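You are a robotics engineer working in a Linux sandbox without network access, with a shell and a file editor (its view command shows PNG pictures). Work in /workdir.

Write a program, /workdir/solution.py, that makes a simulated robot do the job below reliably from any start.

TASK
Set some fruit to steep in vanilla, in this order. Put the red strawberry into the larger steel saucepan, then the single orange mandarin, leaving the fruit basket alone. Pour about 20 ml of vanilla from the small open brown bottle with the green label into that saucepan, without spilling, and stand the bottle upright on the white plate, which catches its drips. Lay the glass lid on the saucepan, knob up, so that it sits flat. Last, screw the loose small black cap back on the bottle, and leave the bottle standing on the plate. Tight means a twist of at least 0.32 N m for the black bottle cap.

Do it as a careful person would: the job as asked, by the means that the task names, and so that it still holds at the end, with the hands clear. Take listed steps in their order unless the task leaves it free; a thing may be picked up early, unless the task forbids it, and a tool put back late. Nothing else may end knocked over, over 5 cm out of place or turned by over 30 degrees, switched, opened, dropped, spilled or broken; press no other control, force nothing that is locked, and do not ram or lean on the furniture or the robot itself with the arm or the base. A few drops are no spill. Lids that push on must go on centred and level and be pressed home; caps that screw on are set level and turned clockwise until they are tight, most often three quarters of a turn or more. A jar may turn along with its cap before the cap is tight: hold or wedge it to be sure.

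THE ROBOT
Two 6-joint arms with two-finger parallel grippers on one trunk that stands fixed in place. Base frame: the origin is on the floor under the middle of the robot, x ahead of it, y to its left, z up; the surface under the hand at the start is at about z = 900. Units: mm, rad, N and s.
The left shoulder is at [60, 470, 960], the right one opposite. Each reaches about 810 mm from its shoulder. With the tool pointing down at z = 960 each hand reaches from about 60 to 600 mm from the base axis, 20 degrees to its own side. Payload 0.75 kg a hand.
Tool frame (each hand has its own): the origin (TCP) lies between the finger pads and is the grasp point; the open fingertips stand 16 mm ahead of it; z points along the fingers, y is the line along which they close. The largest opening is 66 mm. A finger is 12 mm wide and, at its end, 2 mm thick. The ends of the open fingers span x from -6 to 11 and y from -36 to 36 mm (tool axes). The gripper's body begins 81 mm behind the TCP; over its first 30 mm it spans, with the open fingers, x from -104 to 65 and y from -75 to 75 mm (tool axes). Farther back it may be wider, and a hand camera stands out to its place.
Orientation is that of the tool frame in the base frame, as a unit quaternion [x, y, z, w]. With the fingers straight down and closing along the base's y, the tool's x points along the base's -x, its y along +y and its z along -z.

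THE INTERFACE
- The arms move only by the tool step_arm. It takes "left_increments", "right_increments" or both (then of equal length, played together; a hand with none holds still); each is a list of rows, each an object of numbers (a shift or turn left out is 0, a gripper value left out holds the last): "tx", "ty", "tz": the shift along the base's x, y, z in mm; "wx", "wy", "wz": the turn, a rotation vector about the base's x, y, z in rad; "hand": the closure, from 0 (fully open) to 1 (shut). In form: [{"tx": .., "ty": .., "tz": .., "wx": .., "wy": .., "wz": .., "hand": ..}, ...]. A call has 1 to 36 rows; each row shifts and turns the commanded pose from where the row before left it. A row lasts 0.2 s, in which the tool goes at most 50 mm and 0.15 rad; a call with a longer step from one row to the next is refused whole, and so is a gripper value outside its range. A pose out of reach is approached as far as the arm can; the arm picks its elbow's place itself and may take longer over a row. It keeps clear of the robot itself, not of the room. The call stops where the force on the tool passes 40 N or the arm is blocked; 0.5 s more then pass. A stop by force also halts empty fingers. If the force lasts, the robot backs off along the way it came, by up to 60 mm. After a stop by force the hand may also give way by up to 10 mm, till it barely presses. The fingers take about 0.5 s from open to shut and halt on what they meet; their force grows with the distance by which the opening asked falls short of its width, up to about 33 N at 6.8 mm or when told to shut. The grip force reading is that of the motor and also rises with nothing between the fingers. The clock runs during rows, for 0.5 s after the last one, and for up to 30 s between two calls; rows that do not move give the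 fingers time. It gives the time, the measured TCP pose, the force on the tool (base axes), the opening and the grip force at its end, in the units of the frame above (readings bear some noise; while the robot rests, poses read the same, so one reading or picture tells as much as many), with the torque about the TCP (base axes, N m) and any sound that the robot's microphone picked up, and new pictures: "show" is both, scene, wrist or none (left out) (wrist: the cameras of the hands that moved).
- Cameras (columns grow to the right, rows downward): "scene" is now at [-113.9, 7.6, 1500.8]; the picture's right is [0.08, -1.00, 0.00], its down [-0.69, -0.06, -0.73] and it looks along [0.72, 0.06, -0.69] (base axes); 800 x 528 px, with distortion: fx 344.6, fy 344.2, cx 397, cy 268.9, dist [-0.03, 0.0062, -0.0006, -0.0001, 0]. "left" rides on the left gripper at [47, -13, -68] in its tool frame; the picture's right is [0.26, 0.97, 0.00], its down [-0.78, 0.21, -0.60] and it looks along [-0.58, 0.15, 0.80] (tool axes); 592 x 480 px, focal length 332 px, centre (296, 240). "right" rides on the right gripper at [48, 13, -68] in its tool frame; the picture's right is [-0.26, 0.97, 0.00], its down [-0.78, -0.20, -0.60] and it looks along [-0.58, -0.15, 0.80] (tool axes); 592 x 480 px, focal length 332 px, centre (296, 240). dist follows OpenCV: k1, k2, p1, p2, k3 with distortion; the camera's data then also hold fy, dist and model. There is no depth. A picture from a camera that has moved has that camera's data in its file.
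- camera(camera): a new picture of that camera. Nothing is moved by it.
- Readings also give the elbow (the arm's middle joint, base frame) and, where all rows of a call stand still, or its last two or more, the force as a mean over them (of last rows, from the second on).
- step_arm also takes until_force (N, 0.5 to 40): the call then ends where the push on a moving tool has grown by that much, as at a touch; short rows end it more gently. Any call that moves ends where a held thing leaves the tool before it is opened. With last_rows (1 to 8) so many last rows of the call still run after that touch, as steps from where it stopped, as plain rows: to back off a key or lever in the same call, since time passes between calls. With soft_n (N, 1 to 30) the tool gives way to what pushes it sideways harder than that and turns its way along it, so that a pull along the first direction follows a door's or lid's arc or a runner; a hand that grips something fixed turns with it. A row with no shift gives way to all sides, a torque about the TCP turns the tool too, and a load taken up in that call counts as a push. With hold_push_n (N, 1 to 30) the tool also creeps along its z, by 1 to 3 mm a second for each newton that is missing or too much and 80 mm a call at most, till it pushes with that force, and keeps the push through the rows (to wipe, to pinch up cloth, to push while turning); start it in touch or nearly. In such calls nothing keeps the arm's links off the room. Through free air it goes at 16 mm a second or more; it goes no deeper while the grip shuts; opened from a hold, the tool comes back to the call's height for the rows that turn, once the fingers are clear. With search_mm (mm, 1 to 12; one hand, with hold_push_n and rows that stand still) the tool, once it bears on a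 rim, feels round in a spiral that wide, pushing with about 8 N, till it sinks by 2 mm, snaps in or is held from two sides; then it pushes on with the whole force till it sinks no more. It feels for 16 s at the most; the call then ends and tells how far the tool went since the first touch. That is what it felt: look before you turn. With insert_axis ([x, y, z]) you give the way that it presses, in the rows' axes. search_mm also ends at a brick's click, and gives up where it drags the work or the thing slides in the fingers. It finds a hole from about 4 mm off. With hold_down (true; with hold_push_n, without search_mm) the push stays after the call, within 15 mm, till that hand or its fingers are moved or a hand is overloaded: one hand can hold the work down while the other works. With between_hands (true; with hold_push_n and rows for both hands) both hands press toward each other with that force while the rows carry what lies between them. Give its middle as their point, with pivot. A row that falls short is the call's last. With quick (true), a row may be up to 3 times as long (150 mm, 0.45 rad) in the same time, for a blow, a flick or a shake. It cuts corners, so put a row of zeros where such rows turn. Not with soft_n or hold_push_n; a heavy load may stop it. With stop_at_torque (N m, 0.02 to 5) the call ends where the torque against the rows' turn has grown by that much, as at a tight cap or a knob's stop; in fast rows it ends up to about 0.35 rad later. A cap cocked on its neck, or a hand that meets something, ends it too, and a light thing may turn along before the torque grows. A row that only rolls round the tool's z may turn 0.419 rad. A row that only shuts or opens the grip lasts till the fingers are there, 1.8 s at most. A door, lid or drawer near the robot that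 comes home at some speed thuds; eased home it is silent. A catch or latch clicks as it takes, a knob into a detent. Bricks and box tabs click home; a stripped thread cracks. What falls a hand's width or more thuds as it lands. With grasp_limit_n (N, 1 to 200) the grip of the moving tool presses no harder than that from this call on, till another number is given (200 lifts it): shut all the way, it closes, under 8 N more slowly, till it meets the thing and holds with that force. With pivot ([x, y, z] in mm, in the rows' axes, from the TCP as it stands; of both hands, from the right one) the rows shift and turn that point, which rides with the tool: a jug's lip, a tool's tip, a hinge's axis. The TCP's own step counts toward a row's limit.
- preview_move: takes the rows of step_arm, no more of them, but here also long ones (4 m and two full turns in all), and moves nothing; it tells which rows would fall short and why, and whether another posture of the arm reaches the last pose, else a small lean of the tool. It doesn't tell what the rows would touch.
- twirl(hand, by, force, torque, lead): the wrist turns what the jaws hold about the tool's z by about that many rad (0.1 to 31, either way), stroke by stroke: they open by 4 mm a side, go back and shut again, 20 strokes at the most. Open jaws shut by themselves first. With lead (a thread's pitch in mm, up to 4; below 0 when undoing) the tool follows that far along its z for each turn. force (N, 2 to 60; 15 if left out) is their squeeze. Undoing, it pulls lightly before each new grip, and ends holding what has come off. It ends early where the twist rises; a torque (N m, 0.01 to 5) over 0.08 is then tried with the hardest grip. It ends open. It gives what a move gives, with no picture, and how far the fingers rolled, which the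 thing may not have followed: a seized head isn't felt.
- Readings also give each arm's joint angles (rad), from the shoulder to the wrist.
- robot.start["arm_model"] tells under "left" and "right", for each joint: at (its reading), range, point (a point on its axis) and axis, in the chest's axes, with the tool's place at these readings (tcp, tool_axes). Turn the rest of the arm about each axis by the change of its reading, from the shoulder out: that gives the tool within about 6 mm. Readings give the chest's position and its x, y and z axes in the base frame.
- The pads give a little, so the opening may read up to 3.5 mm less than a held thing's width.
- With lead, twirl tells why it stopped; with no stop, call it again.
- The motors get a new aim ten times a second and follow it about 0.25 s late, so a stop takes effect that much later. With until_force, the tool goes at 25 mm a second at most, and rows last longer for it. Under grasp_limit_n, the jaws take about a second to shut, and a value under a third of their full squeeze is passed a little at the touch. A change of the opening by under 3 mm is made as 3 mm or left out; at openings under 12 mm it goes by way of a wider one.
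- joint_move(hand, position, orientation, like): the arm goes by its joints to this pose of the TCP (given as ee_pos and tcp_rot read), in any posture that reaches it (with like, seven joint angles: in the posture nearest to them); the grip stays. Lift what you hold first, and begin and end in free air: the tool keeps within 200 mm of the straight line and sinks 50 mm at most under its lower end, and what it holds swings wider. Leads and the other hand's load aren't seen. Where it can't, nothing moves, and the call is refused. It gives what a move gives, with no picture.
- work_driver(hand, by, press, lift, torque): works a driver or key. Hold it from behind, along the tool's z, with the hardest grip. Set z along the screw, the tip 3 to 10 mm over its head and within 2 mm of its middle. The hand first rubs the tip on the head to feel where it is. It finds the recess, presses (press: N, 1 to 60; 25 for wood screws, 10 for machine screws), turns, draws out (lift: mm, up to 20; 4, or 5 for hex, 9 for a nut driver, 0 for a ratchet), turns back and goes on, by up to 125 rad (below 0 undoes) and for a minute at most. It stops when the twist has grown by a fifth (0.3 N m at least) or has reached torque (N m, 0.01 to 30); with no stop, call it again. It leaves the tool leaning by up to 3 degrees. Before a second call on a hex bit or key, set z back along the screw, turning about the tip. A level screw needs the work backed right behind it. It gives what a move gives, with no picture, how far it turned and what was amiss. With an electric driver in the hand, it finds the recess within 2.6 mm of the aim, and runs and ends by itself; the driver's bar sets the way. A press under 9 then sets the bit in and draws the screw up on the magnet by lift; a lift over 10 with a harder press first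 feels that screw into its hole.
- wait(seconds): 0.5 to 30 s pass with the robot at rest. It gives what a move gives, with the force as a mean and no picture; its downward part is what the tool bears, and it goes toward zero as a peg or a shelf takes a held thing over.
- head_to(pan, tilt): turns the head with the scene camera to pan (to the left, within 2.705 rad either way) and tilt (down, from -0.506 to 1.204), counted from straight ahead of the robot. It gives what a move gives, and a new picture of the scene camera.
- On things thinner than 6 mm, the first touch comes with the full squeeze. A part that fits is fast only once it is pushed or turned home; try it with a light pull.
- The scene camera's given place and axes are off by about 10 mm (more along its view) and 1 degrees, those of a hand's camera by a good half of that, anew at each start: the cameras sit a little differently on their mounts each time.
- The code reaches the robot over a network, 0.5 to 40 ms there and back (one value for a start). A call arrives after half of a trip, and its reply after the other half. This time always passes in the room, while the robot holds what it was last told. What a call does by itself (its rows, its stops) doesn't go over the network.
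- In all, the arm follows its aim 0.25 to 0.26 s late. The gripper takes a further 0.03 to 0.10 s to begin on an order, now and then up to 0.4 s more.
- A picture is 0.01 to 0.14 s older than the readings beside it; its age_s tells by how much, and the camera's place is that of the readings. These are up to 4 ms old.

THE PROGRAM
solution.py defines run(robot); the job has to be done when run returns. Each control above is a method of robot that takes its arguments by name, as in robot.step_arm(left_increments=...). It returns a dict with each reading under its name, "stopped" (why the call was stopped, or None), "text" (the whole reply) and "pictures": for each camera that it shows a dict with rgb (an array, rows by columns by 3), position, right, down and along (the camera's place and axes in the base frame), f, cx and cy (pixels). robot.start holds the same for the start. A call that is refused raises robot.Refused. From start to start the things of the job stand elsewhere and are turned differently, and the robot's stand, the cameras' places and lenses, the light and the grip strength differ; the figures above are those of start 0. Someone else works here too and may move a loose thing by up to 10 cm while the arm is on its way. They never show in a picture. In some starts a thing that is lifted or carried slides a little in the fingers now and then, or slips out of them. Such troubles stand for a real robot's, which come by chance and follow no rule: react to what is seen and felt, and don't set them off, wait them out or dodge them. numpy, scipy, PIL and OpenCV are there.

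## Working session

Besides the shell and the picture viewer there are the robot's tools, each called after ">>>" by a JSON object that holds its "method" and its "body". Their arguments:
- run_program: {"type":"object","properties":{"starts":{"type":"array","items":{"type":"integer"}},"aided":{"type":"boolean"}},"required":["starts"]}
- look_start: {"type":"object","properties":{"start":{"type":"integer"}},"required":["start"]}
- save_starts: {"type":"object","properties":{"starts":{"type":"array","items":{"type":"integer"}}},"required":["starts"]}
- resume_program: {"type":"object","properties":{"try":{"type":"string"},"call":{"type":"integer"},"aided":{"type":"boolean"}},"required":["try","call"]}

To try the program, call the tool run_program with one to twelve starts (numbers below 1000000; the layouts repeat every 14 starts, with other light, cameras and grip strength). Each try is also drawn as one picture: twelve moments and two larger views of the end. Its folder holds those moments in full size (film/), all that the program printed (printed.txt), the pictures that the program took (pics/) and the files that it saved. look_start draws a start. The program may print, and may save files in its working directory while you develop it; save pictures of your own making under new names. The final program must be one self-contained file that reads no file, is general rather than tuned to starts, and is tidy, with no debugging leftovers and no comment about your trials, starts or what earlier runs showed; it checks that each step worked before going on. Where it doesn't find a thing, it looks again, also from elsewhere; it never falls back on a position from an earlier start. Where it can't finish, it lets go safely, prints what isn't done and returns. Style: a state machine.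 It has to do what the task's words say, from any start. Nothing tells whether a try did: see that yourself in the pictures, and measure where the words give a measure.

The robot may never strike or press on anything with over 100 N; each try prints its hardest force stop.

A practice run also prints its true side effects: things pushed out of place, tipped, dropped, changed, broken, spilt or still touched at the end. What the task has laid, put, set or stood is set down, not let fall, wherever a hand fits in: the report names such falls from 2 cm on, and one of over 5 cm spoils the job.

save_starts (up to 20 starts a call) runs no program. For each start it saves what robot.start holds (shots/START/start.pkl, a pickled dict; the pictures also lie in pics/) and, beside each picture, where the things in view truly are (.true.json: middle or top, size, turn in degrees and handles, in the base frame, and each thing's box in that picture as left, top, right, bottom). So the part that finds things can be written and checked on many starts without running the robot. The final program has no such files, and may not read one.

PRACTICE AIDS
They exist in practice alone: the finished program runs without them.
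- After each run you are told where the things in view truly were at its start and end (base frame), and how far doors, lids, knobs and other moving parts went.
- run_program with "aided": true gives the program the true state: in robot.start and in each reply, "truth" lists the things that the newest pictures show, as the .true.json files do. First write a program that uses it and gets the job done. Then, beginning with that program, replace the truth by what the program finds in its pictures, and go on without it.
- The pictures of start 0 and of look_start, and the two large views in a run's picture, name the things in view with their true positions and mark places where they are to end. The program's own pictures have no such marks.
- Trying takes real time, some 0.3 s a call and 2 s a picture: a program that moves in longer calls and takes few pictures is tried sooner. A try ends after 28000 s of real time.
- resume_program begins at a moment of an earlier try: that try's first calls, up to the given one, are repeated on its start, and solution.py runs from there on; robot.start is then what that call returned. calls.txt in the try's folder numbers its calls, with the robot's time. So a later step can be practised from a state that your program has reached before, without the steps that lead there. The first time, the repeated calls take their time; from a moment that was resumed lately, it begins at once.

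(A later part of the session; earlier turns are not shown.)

```bash
cd /workdir; wc -l dev/parts/*; cat dev/lg.sh; ls -d runs/* 2>/dev/null | tail -5; ls | head -50
```

```text
   152 dev/parts/10_geometry.py
   145 dev/parts/20_pictures.py
   173 dev/parts/30_map.py
   340 dev/parts/40_things.py
   118 dev/parts/45_room.py
   268 dev/parts/50_arms.py
   318 dev/parts/55_plans.py
    34 dev/parts/57_gauge.py
   299 dev/parts/60_job.py
   559 dev/parts/65_states.py
  2406 total
#!/bin/bash
# lg.sh run [from-state]
grep -v '^\[[0-9 ]*\]     fit' /workdir/runs/$1/log.txt | sed -n "/STATE $2/,\$p" | cut -c1-${3:-170}
runs/031_start22
runs/032_start15
runs/032_start16
runs/032_start18
runs/032_start19
dev
pics
runs
shots
solution.py
start0
```

```bash
cd /workdir/dev; cat parts/65_states.py
```

```text
# ----------------------------------------------------------------------------------------------
# The job as a state machine
# ----------------------------------------------------------------------------------------------

LOW_FALL = 20.0
MOST_PULLS = 5
ATTEMPTS, MOST_STEPS = 5, 90
CAP_SEAT = 9.7          # how far the loose cap sinks over the neck
STROKE, MOST_STROKES = 1.2, 14
LEAST_TURN = 2.0        # a cap that binds sooner is cocked
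FIRM_TWIST = 0.52       # N m as read: the asked 0.32, the wrist's own friction and a margin
ROLL = np.array([0, 0, 0, 0, 0, 1.0])


class Job(Worker):
    """Each state does one step, checks it and names the next state."""

    def __init__(self, robot):
        super().__init__(robot)
        self.fruit = ["strawberry", "mandarin"]     # what has yet to go into the pan
        self.pan_home = None                        # where the pan stood at first
        self.pulls, self.pan_touched = 0, False
        self.planned_fall = 0.0
        self.onset = None                           # the bottle's tilt at which the vanilla began to run
        self.poured = 0.0                           # ml
        self.done = set()                           # of "poured", "stood", "covered", "tight", "left"
        self.cap_seat = None                        # the cap's pose, once it sits on the neck
        self.side = 1                               # to which side the pouring hand is turned
        self.failures = {}

    def next_state(self):
        """The state that carries on from what is done and what the hands hold."""
        loads = [arm.load for arm in self.arms.values()]
        if not self.room.places:
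            return "survey" if "calibrated" in self.done else "calibrate"
        if self.pan_touched or not any(loads) and self.drawing():
            return "draw_pan"
        if self.fruit:
            return "lower_fruit" if self.fruit[0] in loads else "take_fruit"
        if "stood" not in self.done:
            return "take_bottle" if "bottle" not in loads else "stand_bottle" if "poured" in self.done else "pour"
        if "covered" not in self.done:
            return "lay_lid" if "lid" in loads else "take_lid"
        if "tight" in self.done:
            return "leave_bottle" if "bottle" in loads else "done" if "left" in self.done else "inspect"
        if "cap" not in loads and self.cap_seat is None:
            return "take_cap"
        return "hold_bottle" if "bottle" not in loads else "seat_cap" if "cap" in loads else "tighten_cap"

    def calibrate(self):
        turn = (0.35, 0.55, 0.2, 0.7, 0.45)[self.failures.get("calibrate", 0)]
        for hand, arm in self.arms.items():
            arm.swing(polar_pose(hand, turn * INWARD[hand], 380, 1220, 1.25))
            pictures = []
            for opening in (MAX_OPENING, 46, 26):
                arm.grip(opening)
                pictures.append(arm.picture())
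                pictures[-1].clear[:] = True
            arm.grip(MAX_OPENING)
            arm.mount = calibrate_mount(hand, pictures)
        self.done.add("calibrated")

    def survey(self):
        pictures = self.sweep(HANDS, Arm.picture, 1130 + 15 * self.failures.get("survey", 0))
        self.rig.map = CounterMap(pictures)
        pictures = [picture for picture in pictures if picture.located]
        self.rig.map.rescale(pictures, true_scale(pictures))
        note("survey", pictures)
        missing = [name for name in KINDS if self.sight(name, pictures) is None]
        if missing:
            self.room.places.clear()
            raise Trouble("not found: " + ", ".join(missing))
        self.pan_home = self.room.places["pan"]
        self.align_head()

    # ---- the fruit

    def drawing(self):
        """How to draw the pan nearer, if that is worth doing for what is still to go into it or onto it."""
        if self.pulls >= MOST_PULLS or "covered" in self.done or self.room.in_pan(self.room.places["lid"]):
            return None
        return plan_drawing(self.room, self.pan_home, 10 if self.fruit else 55)

    def draw_pan(self):
        """Draws the pan a little nearer by its rim; the state's next turn sees where it has got to."""
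        self.seek("pan")
        self.pan_touched = False
        self.glance()
        drawing = self.drawing()
        if drawing is None:
            return
        hand, goal = drawing
        self.pulls += 1
        stance = plan_rim_pinch(self.room, hand, goal)
        if stance is None:
            raise Trouble("the pan's rim is out of reach")
        self.pan_touched = True
        stance = self.pinch("pan", stance)
        self.arms[hand].line(stance.at(goal).down, 25)
        note("drew", self.arms[hand], stance.at(goal))
        self.let_go(self.arms[hand])

    def take_fruit(self):
        name, room = self.fruit[0], self.room
        if room.in_pan(self.seek(name)):
            return self.next_fruit()
        self.glance()
        if self.drawing():
            return
        falls = {}
        for hand in HANDS:
            descent = plan_descent(room, hand, name, GRIPS[name].hold(0).place(GRIPS[name].height * UP))
            if descent:
                falls[hand] = max(descent.fall, LOW_FALL)
        if not falls:
            raise Trouble("the pan is out of reach")
        hands = [hand for hand in falls if falls[hand] < min(falls.values()) + 4]
        grasps = list(filter(None, (plan_grasp(room, hand, name) for hand in hands)))
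        if not grasps:
            return self.hand_over(name, hands[0])
        self.planned_fall = min(falls.values())
        self.take(name, min(grasps, key=lambda grasp: grasp.cost))

    def review_pan(self, arm, state):
        """Glances at the pan before the arm takes its load there; after a failure, looks more closely."""
        if self.failures.get(state):
            self.step_aside(arm)
            self.seek("pan", OTHER[arm.hand])
            self.alone(arm.hand)
        self.glance()
        return self.room.places["pan"]

    def lower_fruit(self):
        name, room = self.fruit[0], self.room
        arm = self.holder(name)
        self.review_pan(arm, "lower_fruit")
        centre = arm.held.place(GRIPS[name].height * UP)
        for _ in range(2):
            descent = plan_descent(room, arm.hand, name, centre)
            if descent is None or descent.fall > self.planned_fall + 15:
                self.set_down(arm)
                raise Trouble("the pan has moved out of this hand's reach")
            self.travel(arm, descent.poses[0])
            self.feel_hold(arm)
            pan = room.places["pan"]
            if flat_distance(self.align(arm, "pan"), pan) < 1.5:
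                break
        arm.settle(descent.poses[0], within=2)
        arm.move(arm.through(descent.poses[1:], 50))
        arm.settle(descent.poses[-1], within=3, tries=2)
        note("descended", arm, descent)
        arm.load = None
        arm.grip(min(arm.opening + 12, MAX_OPENING))
        arm.move(arm.through(descent.poses[-2::-1], 70))
        room.places[name] = at_height(descent.poses[-1].place(centre), pan[2] + PAN_FLOOR)
        if not room.in_pan(self.seek(name, arm.hand)):
            raise Trouble(f"the {name} is not in the pan")
        self.next_fruit()

    def next_fruit(self):
        self.stowed.add(self.fruit.pop(0))
        self.failures.clear()

    # ---- the vanilla

    def take_bottle(self):
        room, options = self.room, []
        self.seek("bottle")
        self.glance()
        held = GRIPS["bottle"].hold(GRIPS["bottle"].tilts[0])
        for hand in HANDS:
            for side in (-1, 1):
                pouring = plan_pouring(room, hand, held, side)
                if pouring is not None:
                    like = forearm_roll(hand, pouring.upright)
                    grasp = plan_grasp(room, hand, "bottle", like)
                    options.append((pouring.cost + (grasp.cost if grasp else 10), hand, side, like, grasp))
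        note("pour options", [(round(o[0], 1), o[1], o[2], round(o[3], 1)) for o in options])
        if not options:
            raise Trouble("the pan is out of reach")
        _, hand, self.side, like, grasp = min(options, key=lambda option: option[0])
        if grasp is None:
            return self.hand_over("bottle", hand, like)
        self.take("bottle", grasp)

    def pour(self):
        arm, room = self.holder("bottle"), self.room
        watcher = self.arms[OTHER[arm.hand]]
        pan = self.review_pan(arm, "pour")
        pouring = plan_pouring(room, arm.hand, arm.held, self.side)
        if pouring is None:
            self.set_down(arm)
            raise Trouble("the pan has moved out of this hand's reach")
        self.alone(arm.hand)
        self.travel(arm, pouring.upright.shifted(15 * UP))
        swept = np.vstack([arm.bulk()] + [pose.place(arm.skin()) for pose in pouring.poses()])
        floor = pan + PAN_FLOOR * UP + np.vstack([radius * radials(FULL_CIRCLE[::4]) for radius in (25, 45, 60, 70)])
        self.travel(watcher, plan_watch(watcher.hand, pan, floor, swept, pouring.poses()[-2].place(arm.skin())))
        self.confirm_pan(watcher, pan)
        arm.line(pouring.upright, 40)
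        self.check_hold(arm)
        arm.settle(pouring.upright, within=4)
        self.dose(arm, watcher, pouring.way)
        self.tip(arm, pouring.way, 55, 60)
        self.rig.call("wait", seconds=1.5)
        self.tip(arm, pouring.way, 0, 30)
        note("keep", "after", watcher.picture())

    def confirm_pan(self, watcher, planned):
        pan = self.sight("pan", [self.view(watcher)])
        if pan is None or flat_distance(pan, planned) > 12:
            raise Trouble("the pan has moved")
        return pan

    def tip(self, arm, way, degrees, speed):
        """Rolls the wrist alone till the bottle is tilted so far, at so many degrees a second."""
        rolls = way * np.linspace(-2.2, 1.8, 101)
        tilts = np.degrees([bottle_tilt(rolled(arm.pose, roll), arm.held) for roll in rolls])
        rising = slice(tilts.argmin(), tilts.argmin() + 55)
        roll = np.interp(degrees, tilts[rising], rolls[rising])
        shares = eased(int(np.degrees(abs(roll)) / (0.2 * speed)) + 1)
        arm.move(arm.joints + np.outer(shares * roll, ROLL))

    def dose(self, arm, watcher, way):
        """Tips the bottle on in small steps till drops show in the pan, and then by the wanted amount."""
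        def tilt():
            return np.degrees(bottle_tilt(arm.pose, arm.held))

        def stains():
            self.feel_hold(arm)
            bottle = (arm.pose @ arm.held).place(load_skin("bottle"))
            picture = watcher.picture()
            area = lookout.stains(picture, np.split(bottle, 2) + arm.parts()[:4])
            note("pouring", picture, tilt(), area, np.split(bottle, 2) + arm.parts()[:4])
            return area

        self.tip(arm, way, DRY_TILT - 5, 18)
        dry = [self.view(watcher)]
        for _ in range(2):
            arm.roll(way * np.radians(DRY_TILT - tilt()) * len(dry) / 2, 3)
            dry.append(watcher.picture())
        lookout, seen = Lookout(dry, self.room.places["pan"]), []
        note("dry", dry, self.room.places["pan"])
        while self.onset is None:
            if tilt() > LAST_TILT or len(seen) > 2 * (LAST_TILT - DRY_TILT) / TILT_STEP:
                raise Trouble("no vanilla comes from the bottle")
            arm.roll(way * np.radians(TILT_STEP))
            seen.append((tilt(), stains()))
            if seen[-1][1] > SURE_STAINS:
                self.onset = next(angle for angle, area in seen[-4:] if area > FIRST_STAINS)
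        last = self.onset + (WANTED_ML - FIRST_ML) / ML_PER_DEGREE
        for _ in range(8):
            if tilt() > last - 0.15:
                break
            arm.roll(way * np.radians(max(0.8 * (last - tilt()), 0.2)), int(3 * (last - tilt())) + 1)
        self.rig.call("wait", seconds=4)
        if seen and stains() < WET_STAINS:
            self.onset = None
            raise Trouble("too little vanilla shows in the pan")
        self.poured = FIRST_ML + ML_PER_DEGREE * (tilt() - self.onset)
        self.done.add("poured")

    def stand_bottle(self):
        arm = self.holder("bottle")
        self.seek("plate", OTHER[arm.hand])
        self.sight("cap", [self.view(self.arms[OTHER[arm.hand]])])
        self.alone(arm.hand)
        self.glance()
        stance = plan_standing(self.room, arm.hand, arm.held, arm.joints[3])
        if stance is None:
            raise Trouble("there is no room for the bottle on the plate")
        self.put(arm, stance)
        if not self.room.on_plate(self.room.places["bottle"]):
            raise Trouble("the bottle does not stand on the plate")
        self.done.add("stood")

    # ---- the lid

    def take_lid(self):
        room, options = self.room, []
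        self.seek("lid")
        self.glance()
        for hand in HANDS:
            for tilt in GRIPS["lid"].tilts:
                held = GRIPS["lid"].hold(tilt)
                laying = plan_stance(with_thing(room, "pan", None), hand, "lid", room.places["pan"] + LID_SEAT * UP, held)
                grasp = laying and plan_stance(room, hand, "lid", room.places["lid"], held,
                                               forearm_roll(hand, laying.down))
                if grasp:
                    options.append((grasp.cost + laying.cost + 1.5 * tilt, grasp))
        if not options:
            raise Trouble("the lid is out of reach")
        self.take("lid", min(options, key=lambda option: option[0])[1])

    def lay_lid(self):
        arm, room = self.holder("lid"), self.room
        watcher = self.arms[OTHER[arm.hand]]
        seat = self.review_pan(arm, "lay_lid") + LID_SEAT * UP
        stance = plan_stance(with_thing(room, "pan", None), arm.hand, "lid", seat, arm.held, arm.joints[3])
        if stance is None:
            self.set_down(arm)
            raise Trouble("the pan has moved out of this hand's reach")
        if (bearing(arm.hand, arm.pose.p) - bearing(arm.hand, seat)) * INWARD[arm.hand] > -0.12:
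            self.step_aside(arm)
        hand_points = hand_skin(arm.hand, MAX_OPENING)
        swept = np.vstack([pose.place(hand_points) for pose in (stance.down, stance.up, stance.back)]
                          + [forearm_skin(arm.hand, arm.solve(stance.up))])
        ring = stance.place + LID_RIM * radials(FULL_CIRCLE) + LID_RIM_HEIGHT * UP
        self.travel(watcher, plan_watch(watcher.hand, room.places["pan"], ring, swept, stance.down.place(hand_points)))
        stance = stance.at(self.confirm_pan(watcher, room.places["pan"]) + LID_SEAT * UP)
        self.travel(arm, stance.up)
        for _ in range(3):
            self.hover_lid(arm, watcher, stance)
            arm.line(stance.down.shifted(-2 * UP), 20)
            note("lowered", arm, stance)
            if self.lid_sits(self.watch_lid(watcher, arm.pose @ arm.held, arm.wobble(stance.place))):
                break
        self.let_go(arm)
        lid = self.watch_lid(watcher, Pose(stance.place), np.diag([4, 4, 2, 0.03, 0.03, 0]))
        room.places["lid"] = lid.p
        if not self.lid_sits(lid):
            raise Trouble("the lid does not sit flat")
        self.stowed |= {"lid", "pan"}
        self.done.add("covered")

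    def watch_lid(self, watcher, guess, basis):
        picture = self.view(watcher)
        lid, support, visible = fit_outline([picture], lid_outline, guess, basis)
        note("lid", picture, lid, self.room.places["pan"], support, visible)
        if not picture.located or support < 0.45 or visible < 0.2:
            raise Trouble("the lid is not to be seen over the pan")
        return lid

    def hover_lid(self, arm, watcher, stance):
        """Brings the lid just over the rim, and centres it by what the other hand sees."""
        near = leaned_out(arm.hand, stance.down.shifted(11 * UP))
        for _ in range(5):
            self.feel_hold(arm)
            lid = self.watch_lid(watcher, arm.pose @ arm.held, arm.wobble(stance.place))
            arm.believe(lid @ arm.held.inverse())
            if flat_distance(lid.p, stance.place) < 1.0 and 7 < lid.p[2] - stance.place[2] < 15:
                return
            arm.line(near, 30)
            arm.settle(near, within=0.7, along=UP, point=arm.held.p)

    def lid_sits(self, lid):
        pan = self.room.places["pan"]
        return flat_distance(lid.p, pan) < 3 and lid.p[2] < pan[2] + LID_SEAT + 2

    # ---- the cap

    def take_cap(self):
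        room, options = self.room, []
        self.seek("cap")
        self.glance()
        for hand in HANDS:
            grasp = plan_grasp(room, hand, "cap")
            if grasp is not None:
                options.append((grasp.cost + 10 * capping_place(room, hand)[1], grasp))
        if not options:
            self.done.discard("stood")
            raise Trouble("the bottle leaves no room to take the cap")
        self.take("cap", min(options, key=lambda option: option[0])[1])

    def hold_bottle(self):
        room, capper = self.room, self.holder("cap")
        holder = self.arms[OTHER[capper.hand]]
        self.travel(capper, self.rest_pose(capper.hand))
        self.seek("plate", holder.hand)
        self.seek("bottle", holder.hand)
        bottle, _ = capping_place(room, capper.hand)
        stance = plan_stance(with_thing(room, "cap", None), holder.hand, "bottle", room.places["bottle"],
                             STEADYING, onward=[bottle.p, room.places["plate"] + PLATE_FLOOR * UP])
        if stance is None:
            raise Trouble("the bottle is out of reach")
        stance = self.take("bottle", stance, lift=False)
        self.shift_bottle(holder, bottle @ Pose(R=rot_z(stance.yaw)))

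    def shift_bottle(self, arm, bottle):
        """Moves the held bottle to another pose on the plate, barely lifting it."""
        goal = bottle @ arm.held.inverse()
        lift = 5 if self.room.on_plate(self.room.places["bottle"]) else 35
        if np.linalg.norm(goal.p - arm.pose.p) > 4:
            arm.move(arm.through([arm.pose.shifted(lift * UP), goal.shifted(lift * UP)], 40))
            arm.settle(goal.shifted(3 * UP), within=2, along=UP)
        arm.line(goal.shifted(-4 * UP), 15)
        note("shifted", (arm.pose @ arm.held).p, bottle.p)
        self.room.places["bottle"] = at_height((arm.pose @ arm.held).p, bottle.p[2])

    def mouth_guess(self, holder):
        """The bottle's mouth, turned so that the capping hand's bulk lies over the holder's wrist."""
        return holder.pose @ holder.held @ Pose(BOTTLE_HEIGHT * UP, rot_z(np.pi))

    def find_mouth(self, capper, guess):
        """The pose of the bottle's mouth, from two looks of the capping hand past the cap."""
        pictures = []
        for side in (-18, 18):
            over = guess @ Pose([14, side, 30]) @ capper.held.inverse()
            self.travel(capper, leaned_out(capper.hand, over), 80)
            self.feel_hold(capper)
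            pictures.append(capper.look().hiding((capper.pose @ capper.held).place(1.05 * load_skin("cap"))))
        pictures = [picture for picture in pictures if picture.located]
        mouth, support, visible = fit_outline(pictures, mouth_outline, guess, np.diag([4, 4, 1, 0, 0, 0])[:, :3], 0.3)
        note("mouth", pictures, guess, mouth, support, visible)
        if support < 0.35 or visible < 0.5:
            raise Trouble("the bottle's mouth is not to be seen")
        return mouth

    def seat_cap(self):
        capper, holder = self.holder("cap"), self.holder("bottle")
        mouth = self.find_mouth(capper, self.mouth_guess(holder))
        self.check_hold(capper)
        axis = mouth.R[:, 2]

        def tool(height):
            return mouth @ Pose(height * UP) @ capper.held.inverse()
        capper.line(tool(10), 40)
        capper.settle(tool(5), within=1.0, along=axis, point=capper.held.p)
        capper.look()
        capper.settle(tool(4), within=0.6, along=axis, point=capper.held.p)
        for _ in range(4):
            capper.line(tool(-CAP_SEAT - 4), 15)
            self.feel_hold(capper)
            capper.look()
            depth = -mouth.local((capper.pose @ capper.held).p)[2]
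            note("seating", mouth.local((capper.pose @ capper.held).p))
            if depth > CAP_SEAT - 1.5:
                break
        else:
            raise Trouble("the cap does not go onto the neck")
        capper.load = None
        capper.grip(GRIPS["cap"].width + 10)
        self.cap_seat = mouth @ Pose(-min(depth, CAP_SEAT + 2) * UP)

    def stroke(self, capper, way):
        """Takes the cap anew and turns it. Returns how far it turned, and whether it then bound."""
        start = rolled(self.cap_seat @ TWISTING.inverse(), -way * STROKE / 2)
        capper.grip(GRIPS["cap"].width + 10, rows=1)
        capper.line(start, 300)
        capper.settle(start, within=1.2, point=TWISTING.p, tries=2)
        if abs(capper.grip(0, rows=1) - GRIPS["cap"].width) > 3:
            self.cap_seat = None
            raise Trouble("the cap is not on the neck")
        first = capper.joints
        path = first + np.outer(np.linspace(0, way * STROKE, 13)[1:], ROLL)
        stopped = capper.play(path, stop_at_torque=0.3 if way > 0 else 1.0)
        note("stroke", capper, 0, stopped)
        return abs(capper.joints[5] - first[5]), bool(stopped)

    def wrench(self, capper):
        """Turns on by small steps; tells whether the twist has become firm."""
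        for _ in range(14):
            capper.play([capper.joints + 0.02 * ROLL], still=3)
            note("stroke", capper, 0, None)
            if capper.twist > FIRM_TWIST:
                return True
        return False

    def tighten_cap(self):
        holder = self.holder("bottle")
        capper, turned = self.arms[OTHER[holder.hand]], 0.0
        for _ in range(MOST_STROKES):
            self.feel_hold(holder)
            angle, bound = self.stroke(capper, 1)
            turned += angle
            if bound and turned < LEAST_TURN:
                break
            if bound and self.wrench(capper):
                return self.done.add("tight")
        for _ in range(min(int(turned / STROKE) + 1, 5)):
            self.stroke(capper, -1)
        capper.load, capper.held, self.cap_seat = "cap", TWISTING, None
        raise Trouble("the cap does not run on its thread")

    def leave_bottle(self):
        holder = self.holder("bottle")
        self.rise(self.arms[OTHER[holder.hand]])
        self.alone(holder.hand)
        axes = (holder.pose @ holder.held).R
        self.shift_bottle(holder, Pose(self.room.places["plate"] + PLATE_FLOOR * UP,
                                       rot_z(np.arctan2(axes[1, 0], axes[0, 0]))))
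        self.let_go(holder)

    def inspect(self):
        if not self.room.on_plate(self.seek("bottle")):
            self.done.discard("stood")
            raise Trouble("the bottle does not stand on the plate")
        self.done.add("left")

    # ---- when a step has not worked

    def recover(self):
        """Brings the hands into free air, without what has slipped from them."""
        for arm in self.arms.values():
            if arm.load and not self.still_holds(arm):
                arm.load = None
        loads = [arm.load for arm in self.arms.values()]
        capping = "stood" in self.done and ("cap" in loads or self.cap_seat is not None)
        for arm in sorted(self.arms.values(), key=lambda arm: -arm.pose.p[2]):
            if arm.load == "bottle" and "stood" not in self.done:
                self.tip(arm, 1, 0, 45)
            elif arm.load == "bottle":
                if not capping:
                    self.leave_bottle()
                continue
            self.rise(arm)

    def set_down(self, arm):
        """Stands the load on a free spot, where the arm reaches one; else where it is."""
        name = arm.load
        if name != "bottle" or "stood" not in self.done:
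            spots = (plan_stance(self.room, arm.hand, name, spot, arm.held, arm.joints[3])
                     for spot in self.room.free_spots(name) if name in SMALL or not self.room.on_plate(spot))
            stance = next(filter(None, spots), None)
            if stance is not None:
                self.lower(arm, stance)
        self.let_go(arm)

    def clear_hands(self):
        for arm in sorted(self.arms.values(), key=lambda arm: -arm.pose.p[2]):
            try:
                if arm.load:
                    self.set_down(arm)
                self.travel(arm, self.rest_pose(arm.hand))
            except Trouble as trouble:
                print(f"The {arm.hand} hand could not be brought to rest: {trouble}.")

    def left_undone(self):
        steps = {"poured": "pour the vanilla", "stood": "stand the bottle on the plate",
                 "covered": "lay the lid on the saucepan", "tight": "screw the cap on",
                 "left": "leave the bottle on the plate"}
        return ([f"put the {name} into the saucepan" for name in self.fruit]
                + [text for step, text in steps.items() if step not in self.done])

    def work(self):
        state = self.next_state()
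        for _ in range(MOST_STEPS):
            note("state", state)
            try:
                getattr(self, state)()
                state = self.next_state()
            except (Trouble, np.linalg.LinAlgError, cv2.error) as trouble:
                print(f"{state}: {trouble}")
                note("trouble", state, trouble)
                self.failures[state] = self.failures.get(state, 0) + 1
                if self.failures[state] > ATTEMPTS:
                    break
                state = "recover"
            if state == "done":
                break
        self.clear_hands()
        undone = self.left_undone()
        print("Not done: " + "; ".join(undone) + "." if undone else f"Done, with about {self.poured:.0f} ml poured.")


def run(robot):
    Job(robot).work()
```

```bash
cd /workdir/dev; cat parts/55_plans.py
```

```text
# ----------------------------------------------------------------------------------------------
# Plans: how to stand at a thing, how to reach into the pan, how to pour, where to look from
# ----------------------------------------------------------------------------------------------

class Grip:
    """How a thing is held: pinched at this height over its underside, this far ahead of the TCP.

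    The fingers then stand at this width, and the thing may turn in them by about swivel. One with
    a rim of some radius is pinched there, by a hand that is rolled a quarter turn.
    """

    def __init__(self, height, depth, width, force, precision, swivel, tilts, aside=3.0, rim=0.0):
        self.height, self.pinch, self.width, self.force = height, np.array([aside, 0, depth]), width, force
        self.precision, self.swivel, self.tilts, self.rim = precision, swivel, np.radians(tilts), rim

    def fits(self, opening):
        return abs(opening - self.width) < max(0.27 * self.width, 4) and opening < MAX_OPENING - 1

    def hold(self, tilt):
        """The thing's pose in the tool frame."""
        axes = tool_axes(0, tilt, np.pi / 2 if self.rim else 0)
        return Pose([-self.rim, 0, self.height] - axes @ self.pinch, axes).inverse()


GRIPS = {"strawberry": Grip(18.5, 11.5, 35, 5, 1.5, 0.0, (0, 12, 24, 36), 5.0),
         "mandarin": Grip(24, 11, 60, 5, 1.4, 0.0, (0, 12, 24, 36, 48), 5.0),
         "bottle": Grip(56, 1, 47, 200, 1.8, 0.05, (70,)),
         "lid": Grip(KNOB_HEIGHT, 5, 39, 200, 1.4, 0.02, (0, 15, 30, 40, 48, 55, 60, 65, 70)),
         "cap": Grip(8.5, 10, 26, 12, 1.1, 0.02, (0, 4, 8), 0.5),
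         "pan": Grip(PAN_HEIGHT - 1, 8, 5, 20, 1.5, 0.0, (36, 43, 50, 58), rim=PAN_RIM - 2.5)}
STEADYING = Grip(61, 7, 47, 200, 1.8, 0.05, (75,)).hold(np.radians(75))
TWISTING = Grip(8.5, 11, 26, 12, 1.1, 0.02, (0,), 0.0).hold(0)
STANDOFF, LIFT = 55.0, 22.0
PAN_IN_REACH = 655.0    # up to this far from a shoulder, the hand gets down to the pan's floor
PAN_LEEWAY = 44.0       # how far from its own place the pan may be left


def leaned_out(hand, pose, most=0.3):
    """The pose, with the hand leaning outward as far as the arm needs to reach it."""
    axis = np.cross(heading(bearing(hand, pose.p)), UP)
    for lean in np.arange(0, most + 0.01, 0.03):
        leaned = pose.turned(lean * axis, pose.p)
        if span(hand, leaned) < FULL_SPAN:
            break
    return leaned


class Stance:
    """A tool pose at a thing, with the pose drawn back from it and the one lifted over it."""

    def __init__(self, hand, place, yaw, held):
        self.hand, self.place, self.yaw, self.held, self.cost = hand, place, yaw, held, 0.0
        self.down = Pose(place, rot_z(yaw)) @ held.inverse()

    @property
    def back(self):
        return leaned_out(self.hand, self.down.shifted(-STANDOFF * self.down.R[:, 2]))

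    @property
    def up(self):
        return leaned_out(self.hand, self.down.shifted(LIFT * UP))

    def at(self, place, held=None):
        return Stance(self.hand, place, self.yaw, held or self.held)


def forearm_roll(hand, pose):
    return inverse(hand, pose, slack=1.0)[3]


def plan_stance(room, hand, name, place, held, like=0.0, onward=()):
    """The best heading from which to take or put a thing held in this way, or None.

    The forearm's roll stays near like, so that the thing keeps level on its way. The hand must
    also be able to shift the thing to the places onward.
    """
    hand_points, options, best = hand_skin(hand, MAX_OPENING), [], None
    for turn in np.linspace(-3, 3, 41):
        stance = Stance(hand, place, bearing(hand, place) + turn, held)
        strains = [strain(hand, stance.at(spot).down) for spot in (place, *onward)]
        if None not in strains:
            stance.cost = sum(strains) + 0.1 * abs(turn) + 0.4 * abs(forearm_roll(hand, stance.down) - like)
            options.append(stance)
    for stance in sorted(options, key=lambda option: option.cost):
        if best is not None and stance.cost > best.cost:
            break
        back, points = stance.back, stance.down.place(hand_points)
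        strains = strain(hand, back), strain(hand, stance.up)
        swept = np.vstack([points, back.place(hand_points), forearm_skin(hand, inverse(hand, stance.down))]
                          + [points + spot - place for spot in onward])
        space = min(room.above_ground(points[hand_points[:, 2] < -60]) + 3, room.clearance(swept, [name]))
        if None not in strains and space > 6 and room.above_ground(points) > 1:
            stance.cost += 0.3 * max(strains) + 0.08 * max(20 - space, 0)
            best = stance if best is None or stance.cost < best.cost else best
    return best


def plan_grasp(room, hand, name, like=0.0):
    """The best stance from which to take a thing where it stands, or None."""
    best = None
    for tilt in GRIPS[name].tilts:
        if best is not None and best.cost < 1.5 * tilt:
            break
        stance = plan_stance(room, hand, name, room.places[name], GRIPS[name].hold(tilt), like)
        if stance is not None:
            stance.cost += 1.5 * tilt
            best = stance if best is None or stance.cost < best.cost else best
    return best


def plan_drawing(room, home, least_gain):
    """The hand that draws the pan nearer and the place, near its home, to draw it to; or None."""
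    pan, best = room.places["pan"], None
    others = Room()
    others.places = {name: place for name, place in room.places.items() if not room.in_pan(place)}
    gain = min(flat_distance(pan, SHOULDER[hand]) for hand in HANDS) - least_gain

    def is_free(spot):
        return (flat_distance(spot, room.places["plate"]) > PAN_RIM + PLATE_RIM
                and others.clearance(spot[None] + UP) > PAN_RIM + 13)
    for hand in HANDS:
        for offset in np.mgrid[-44:45:4, -44:45:4, 0:1].reshape(3, -1).T:
            spot = home + offset
            cost = max(flat_distance(spot, SHOULDER[hand]), PAN_IN_REACH) + 0.05 * flat_distance(spot, pan)
            if (np.linalg.norm(offset) <= PAN_LEEWAY and cost < gain
                    and all(map(is_free, np.linspace(spot, pan, 4, endpoint=False)))):
                gain, best = cost, (hand, spot)
    return best


def plan_rim_pinch(room, hand, goal):
    """The steepest stance at the pan's rim that leaves the arm bent, or None."""
    stances = [plan_stance(room, hand, "pan", room.places["pan"], GRIPS["pan"].hold(tilt), onward=[goal])
               for tilt in GRIPS["pan"].tilts]
    return min(filter(None, stances), key=lambda stance: max(span(hand, stance.down), EASY_SPAN), default=None)


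class Descent:
    """The tool poses that take a fruit down into the pan, and how far it still has to fall."""

    def __init__(self, poses, fall):
        self.poses, self.fall = poses, fall


def plan_descent(room, hand, name, centre, margin=3.5):
    """The lowest place in the pan to which the hand gets a fruit whose centre it holds like this."""
    pan, radius = room.places["pan"], KINDS[name].columns[0][0]
    yaw, rim = bearing(hand, pan), pan[2] + PAN_HEIGHT
    hand_points = hand_skin(hand, min(GRIPS[name].width + 12, MAX_OPENING))
    hand_points = hand_points[hand_points[:, 2] > -130]
    spots = np.mgrid[-54:55:6, -42:43:14, 0:1].reshape(3, -1).T @ rot_z(yaw).T + at_height(pan, 0)
    spots = spots[flat_distance(spots, pan) < PAN_INSIDE - radius - 6]
    crowding = 0.1 * np.maximum(30 - flat_distance(spots, pan), 0)
    for other in FRUIT:
        if other != name and room.in_pan(room.places[other]):
            gap = flat_distance(spots, room.places[other]) - radius - KINDS[other].columns[0][0]
            crowding = 0.25 * np.maximum(-gap, 0)
    resting = pan[2] + PAN_FLOOR + GRIPS[name].height
    tilts, lowest, options = np.radians(np.arange(0, 68, 1.5)), [], []
    for tilt in tilts:
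        offsets = (hand_points - centre) @ tool_axes(yaw, tilt).T
        gap = PAN_INSIDE - flat_distance(spots[:, None] + offsets, pan)
        needed = rim + np.sqrt(np.clip(margin**2 - np.maximum(gap, 0) ** 2, 0, None)) - offsets[:, 2]
        lowest.append(np.maximum(np.where(gap < margin, needed, 0).max(1), resting + 3))
        options += [(cost + tilt, len(lowest) - 1, index) for index, cost in enumerate(lowest[-1] + crowding)]

    def tool(level, index, z):
        axes = tool_axes(yaw, tilts[level])
        return Pose(at_height(spots[index], z) - axes @ centre, axes)

    def way_out(level, index):
        """On its way up the hand leans and draws back as soon as it can, which eases the arm."""
        z = lowest[level][index]
        poses = [tool(level, index, z)]
        for height in np.linspace(z, max(rim + radius + 22, z + 20), 8)[1:]:
            near = [(k, j) for k in range(level, min(level + 4, len(tilts)))
                    for j in np.flatnonzero(flat_distance(spots, spots[index]) < 7) if height > lowest[k][j] + 2]
            level, index = min(near, key=lambda choice: max(span(hand, tool(*choice, height)), EASY_SPAN)
                               + 0.1 * choice[0] + 0.01 * flat_distance(spots[choice[1]], pan))
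            poses.append(tool(level, index, height))
        return poses

    for _, level, index in sorted(options):
        if span(hand, tool(level, index, lowest[level][index])) < FULL_SPAN - 2:
            poses = way_out(level, index)
            if all(span(hand, pose) < FULL_SPAN and strain(hand, pose) is not None for pose in poses):
                return Descent(poses[::-1], lowest[level][index] - resting)
    return None


def bottle_tilt(tool, held):
    return angle_between(tool.R @ held.R[:, 2], UP)


def rolled(pose, angle):
    return Pose(pose.p, pose.R @ rot_z(angle))


class Pouring:
    """The tool pose over the pan with the bottle still upright, and the way that the wrist rolls."""

    def __init__(self, upright, way, last, cost):
        self.upright, self.way, self.last, self.cost = upright, way, last, cost

    def poses(self, first=0.0):
        return [rolled(self.upright, self.way * self.last * share) for share in np.linspace(first, 1, 6)]


def plan_pouring(room, hand, held, side):
    """Where the hand stands, turned to this side, so that a roll of the wrist alone pours."""
    pan, best = room.places["pan"], None
    points = np.vstack([hand_skin(hand, GRIPS["bottle"].width), held.place(load_skin("bottle"))])
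    mouth, yaw = held.place([0, 0, BOTTLE_HEIGHT]), bearing(hand, pan)
    fruit = [place for name, place in room.places.items() if name != "pan" and room.in_pan(place)]
    rolls = np.linspace(0, 2.0, 11)
    for tilt in np.radians([62, 70, 78]):
        for way in (-1, 1):
            tips = [bottle_tilt(Pose(R=tool_axes(0, tilt, way * roll)), held) for roll in rolls]
            pouring, last = np.interp(np.radians([86, 101]), tips, rolls)
            offsets = np.vstack([points @ tool_axes(0, tilt, way * roll).T for roll in np.linspace(0, last, 6)])
            for turn in side * np.array([0.28, 0.38, 0.5, 0.7, 0.9]):
                axes = tool_axes(yaw + turn, tilt, way * pouring)
                ahead = unit(at_height(axes @ held.R[:, 2], 0))
                for short, aside in ((0, 0), (20, 0), (20, 20), (20, -20), (0, 25), (0, -25), (38, 0)):
                    lip = pan - short * heading(yaw) + aside * heading(yaw + np.pi / 2)
                    landing = lip + 15 * ahead
                    tcp = at_height(lip - axes @ mouth, 0)
                    cost = (0.02 * max(flat_distance(lip, pan), flat_distance(landing, pan))
                            + sum(0.01 * max(45 - flat_distance(landing, place), 0) for place in fruit))
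                    if best is not None and cost > best.cost:
                        continue
                    swept = tcp + offsets @ rot_z(yaw + turn).T
                    over = flat_distance(swept, pan) < PAN_RIM + 15
                    tcp[2] = pan[2] + PAN_HEIGHT + 14 - swept[over, 2].min()
                    upright = Pose(tcp, tool_axes(yaw + turn, tilt))
                    strains = strain(hand, upright), strain(hand, rolled(upright, way * last))
                    if None in strains or abs(inverse(hand, upright)[5] + way * last) > 2.9:
                        continue
                    cost += max(strains) + 0.01 * (tcp[2] + (axes @ mouth)[2] - pan[2] - PAN_HEIGHT)
                    if best is None or cost < best.cost:
                        best = Pouring(upright, way, last, cost)
    return best


def vantage(hand, target, side=0.0):
    """A pose from which the hand's camera sees a place and a good way round it."""
    yaw, distance = bearing(hand, target) + side, flat_distance(target, SHOULDER[hand])
    return leaned_out(hand, polar_pose(hand, yaw, np.clip(distance - 90, 220, 600), 1085, 0), 0.9)


def overhead(hand, target, short=45.0, side=0.0):
    """A pose with the hand rolled over, from which its camera looks steeply down on a place."""
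    radius = min(flat_distance(target, SHOULDER[hand]) - short, 690)
    pose = polar_pose(hand, bearing(hand, target) + side, radius, 1165, 0.8, 2.9 * INWARD[hand])
    return leaned_out(hand, pose, 0.6)


def unblocked(eye, points, blockers):
    return cKDTree(unit(blockers - eye)).query(unit(points - eye), distance_upper_bound=0.1)[0] > 0.07


def over_pan_wall(pan, eye, points):
    """Which points lie in the pan and are seen through its opening."""
    share = (pan[2] + PAN_HEIGHT - points[..., 2:]) / np.maximum(eye[2] - points[..., 2:], 1)
    return np.maximum(flat_distance(points, pan), flat_distance(points + share * (eye - points), pan)) < PAN_INSIDE - 3


def plan_watch(hand, pan, points, swept, blockers):
    """The pose from which the idle hand sees most of the points, clear of what the other one sweeps."""
    swept, own, best = cKDTree(swept), hand_skin(hand, MAX_OPENING), (0.0, None)
    for short in (70, 100, 130, 170, 220):
        for side in (0, -0.1, 0.1, -0.2, 0.2):
            pose = overhead(hand, pan, short, side)
            if strain(hand, pose) is None or swept.query(pose.place(own), distance_upper_bound=60)[0].min() < 55:
                continue
            camera = pose @ NOMINAL_MOUNT[hand]
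            seen = camera.local(points)
            shown = (np.all(np.abs(seen[:, :2]) < seen[:, 2:] * [0.85, 0.68], 1)
                     & ((points[:, 2] > pan[2] + PAN_HEIGHT) | over_pan_wall(pan, camera.p, points))
                     & unblocked(camera.p, points, np.vstack([blockers, pose.place(own[:2 * len(FINGER_SKIN)])])))
            merit = shown.mean() * np.cos(angle_between(camera.p - pan, UP))
            best = max(best, (merit, pose), key=lambda option: option[0])
    if best[1] is None:
        raise Trouble("there is no place from which to watch the pan")
    return best[1]


def with_thing(room, name, place):
    """The room as it would be with the thing at this place (None: gone)."""
    other = Room()
    other.places = {key: value for key, value in {**room.places, name: place}.items() if value is not None}
    return other


def plan_standing(room, hand, held, like):
    """The stance that stands the bottle on the plate where it leaves room to take the cap."""
    plate, options = room.places["plate"], []
    spots = [spot for spot in room.free_spots("bottle") if room.on_plate(spot)]
    for spot in sorted(spots, key=lambda spot: flat_distance(spot, plate) / 4
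                       - min(flat_distance(spot, room.places["cap"]), 100))[:6]:
        stance = plan_stance(room, hand, "bottle", spot, held, like)
        if stance is not None:
            grasps = [plan_grasp(with_thing(room, "bottle", spot), capper, "cap") for capper in HANDS]
            stance.cost += min([grasp.cost for grasp in grasps if grasp] + [4])
            options.append(stance)
    return min(options, key=lambda option: option.cost, default=None)


def capping_place(room, capper):
    """The bottle's pose on the plate, as near its middle and as upright as the capping arm allows."""
    plate = room.places["plate"] + PLATE_FLOOR * UP
    yaw = bearing(capper, plate)
    for offset, lean in [(offset, 0) for offset in (0, 13, 26, 38)] + [(38, lean) for lean in np.arange(0.03, 0.3, 0.03)]:
        spot = plate - offset * heading(yaw)
        bottle = Pose(spot).turned(lean * np.cross(UP, -heading(yaw)), spot - BOTTLE_RADIUS * heading(yaw))
        if span(capper, bottle @ Pose([0, 0, BOTTLE_HEIGHT + 22], tool_axes(yaw, 0))) < FULL_SPAN - 5:
            return bottle, lean
    return None, np.inf
```

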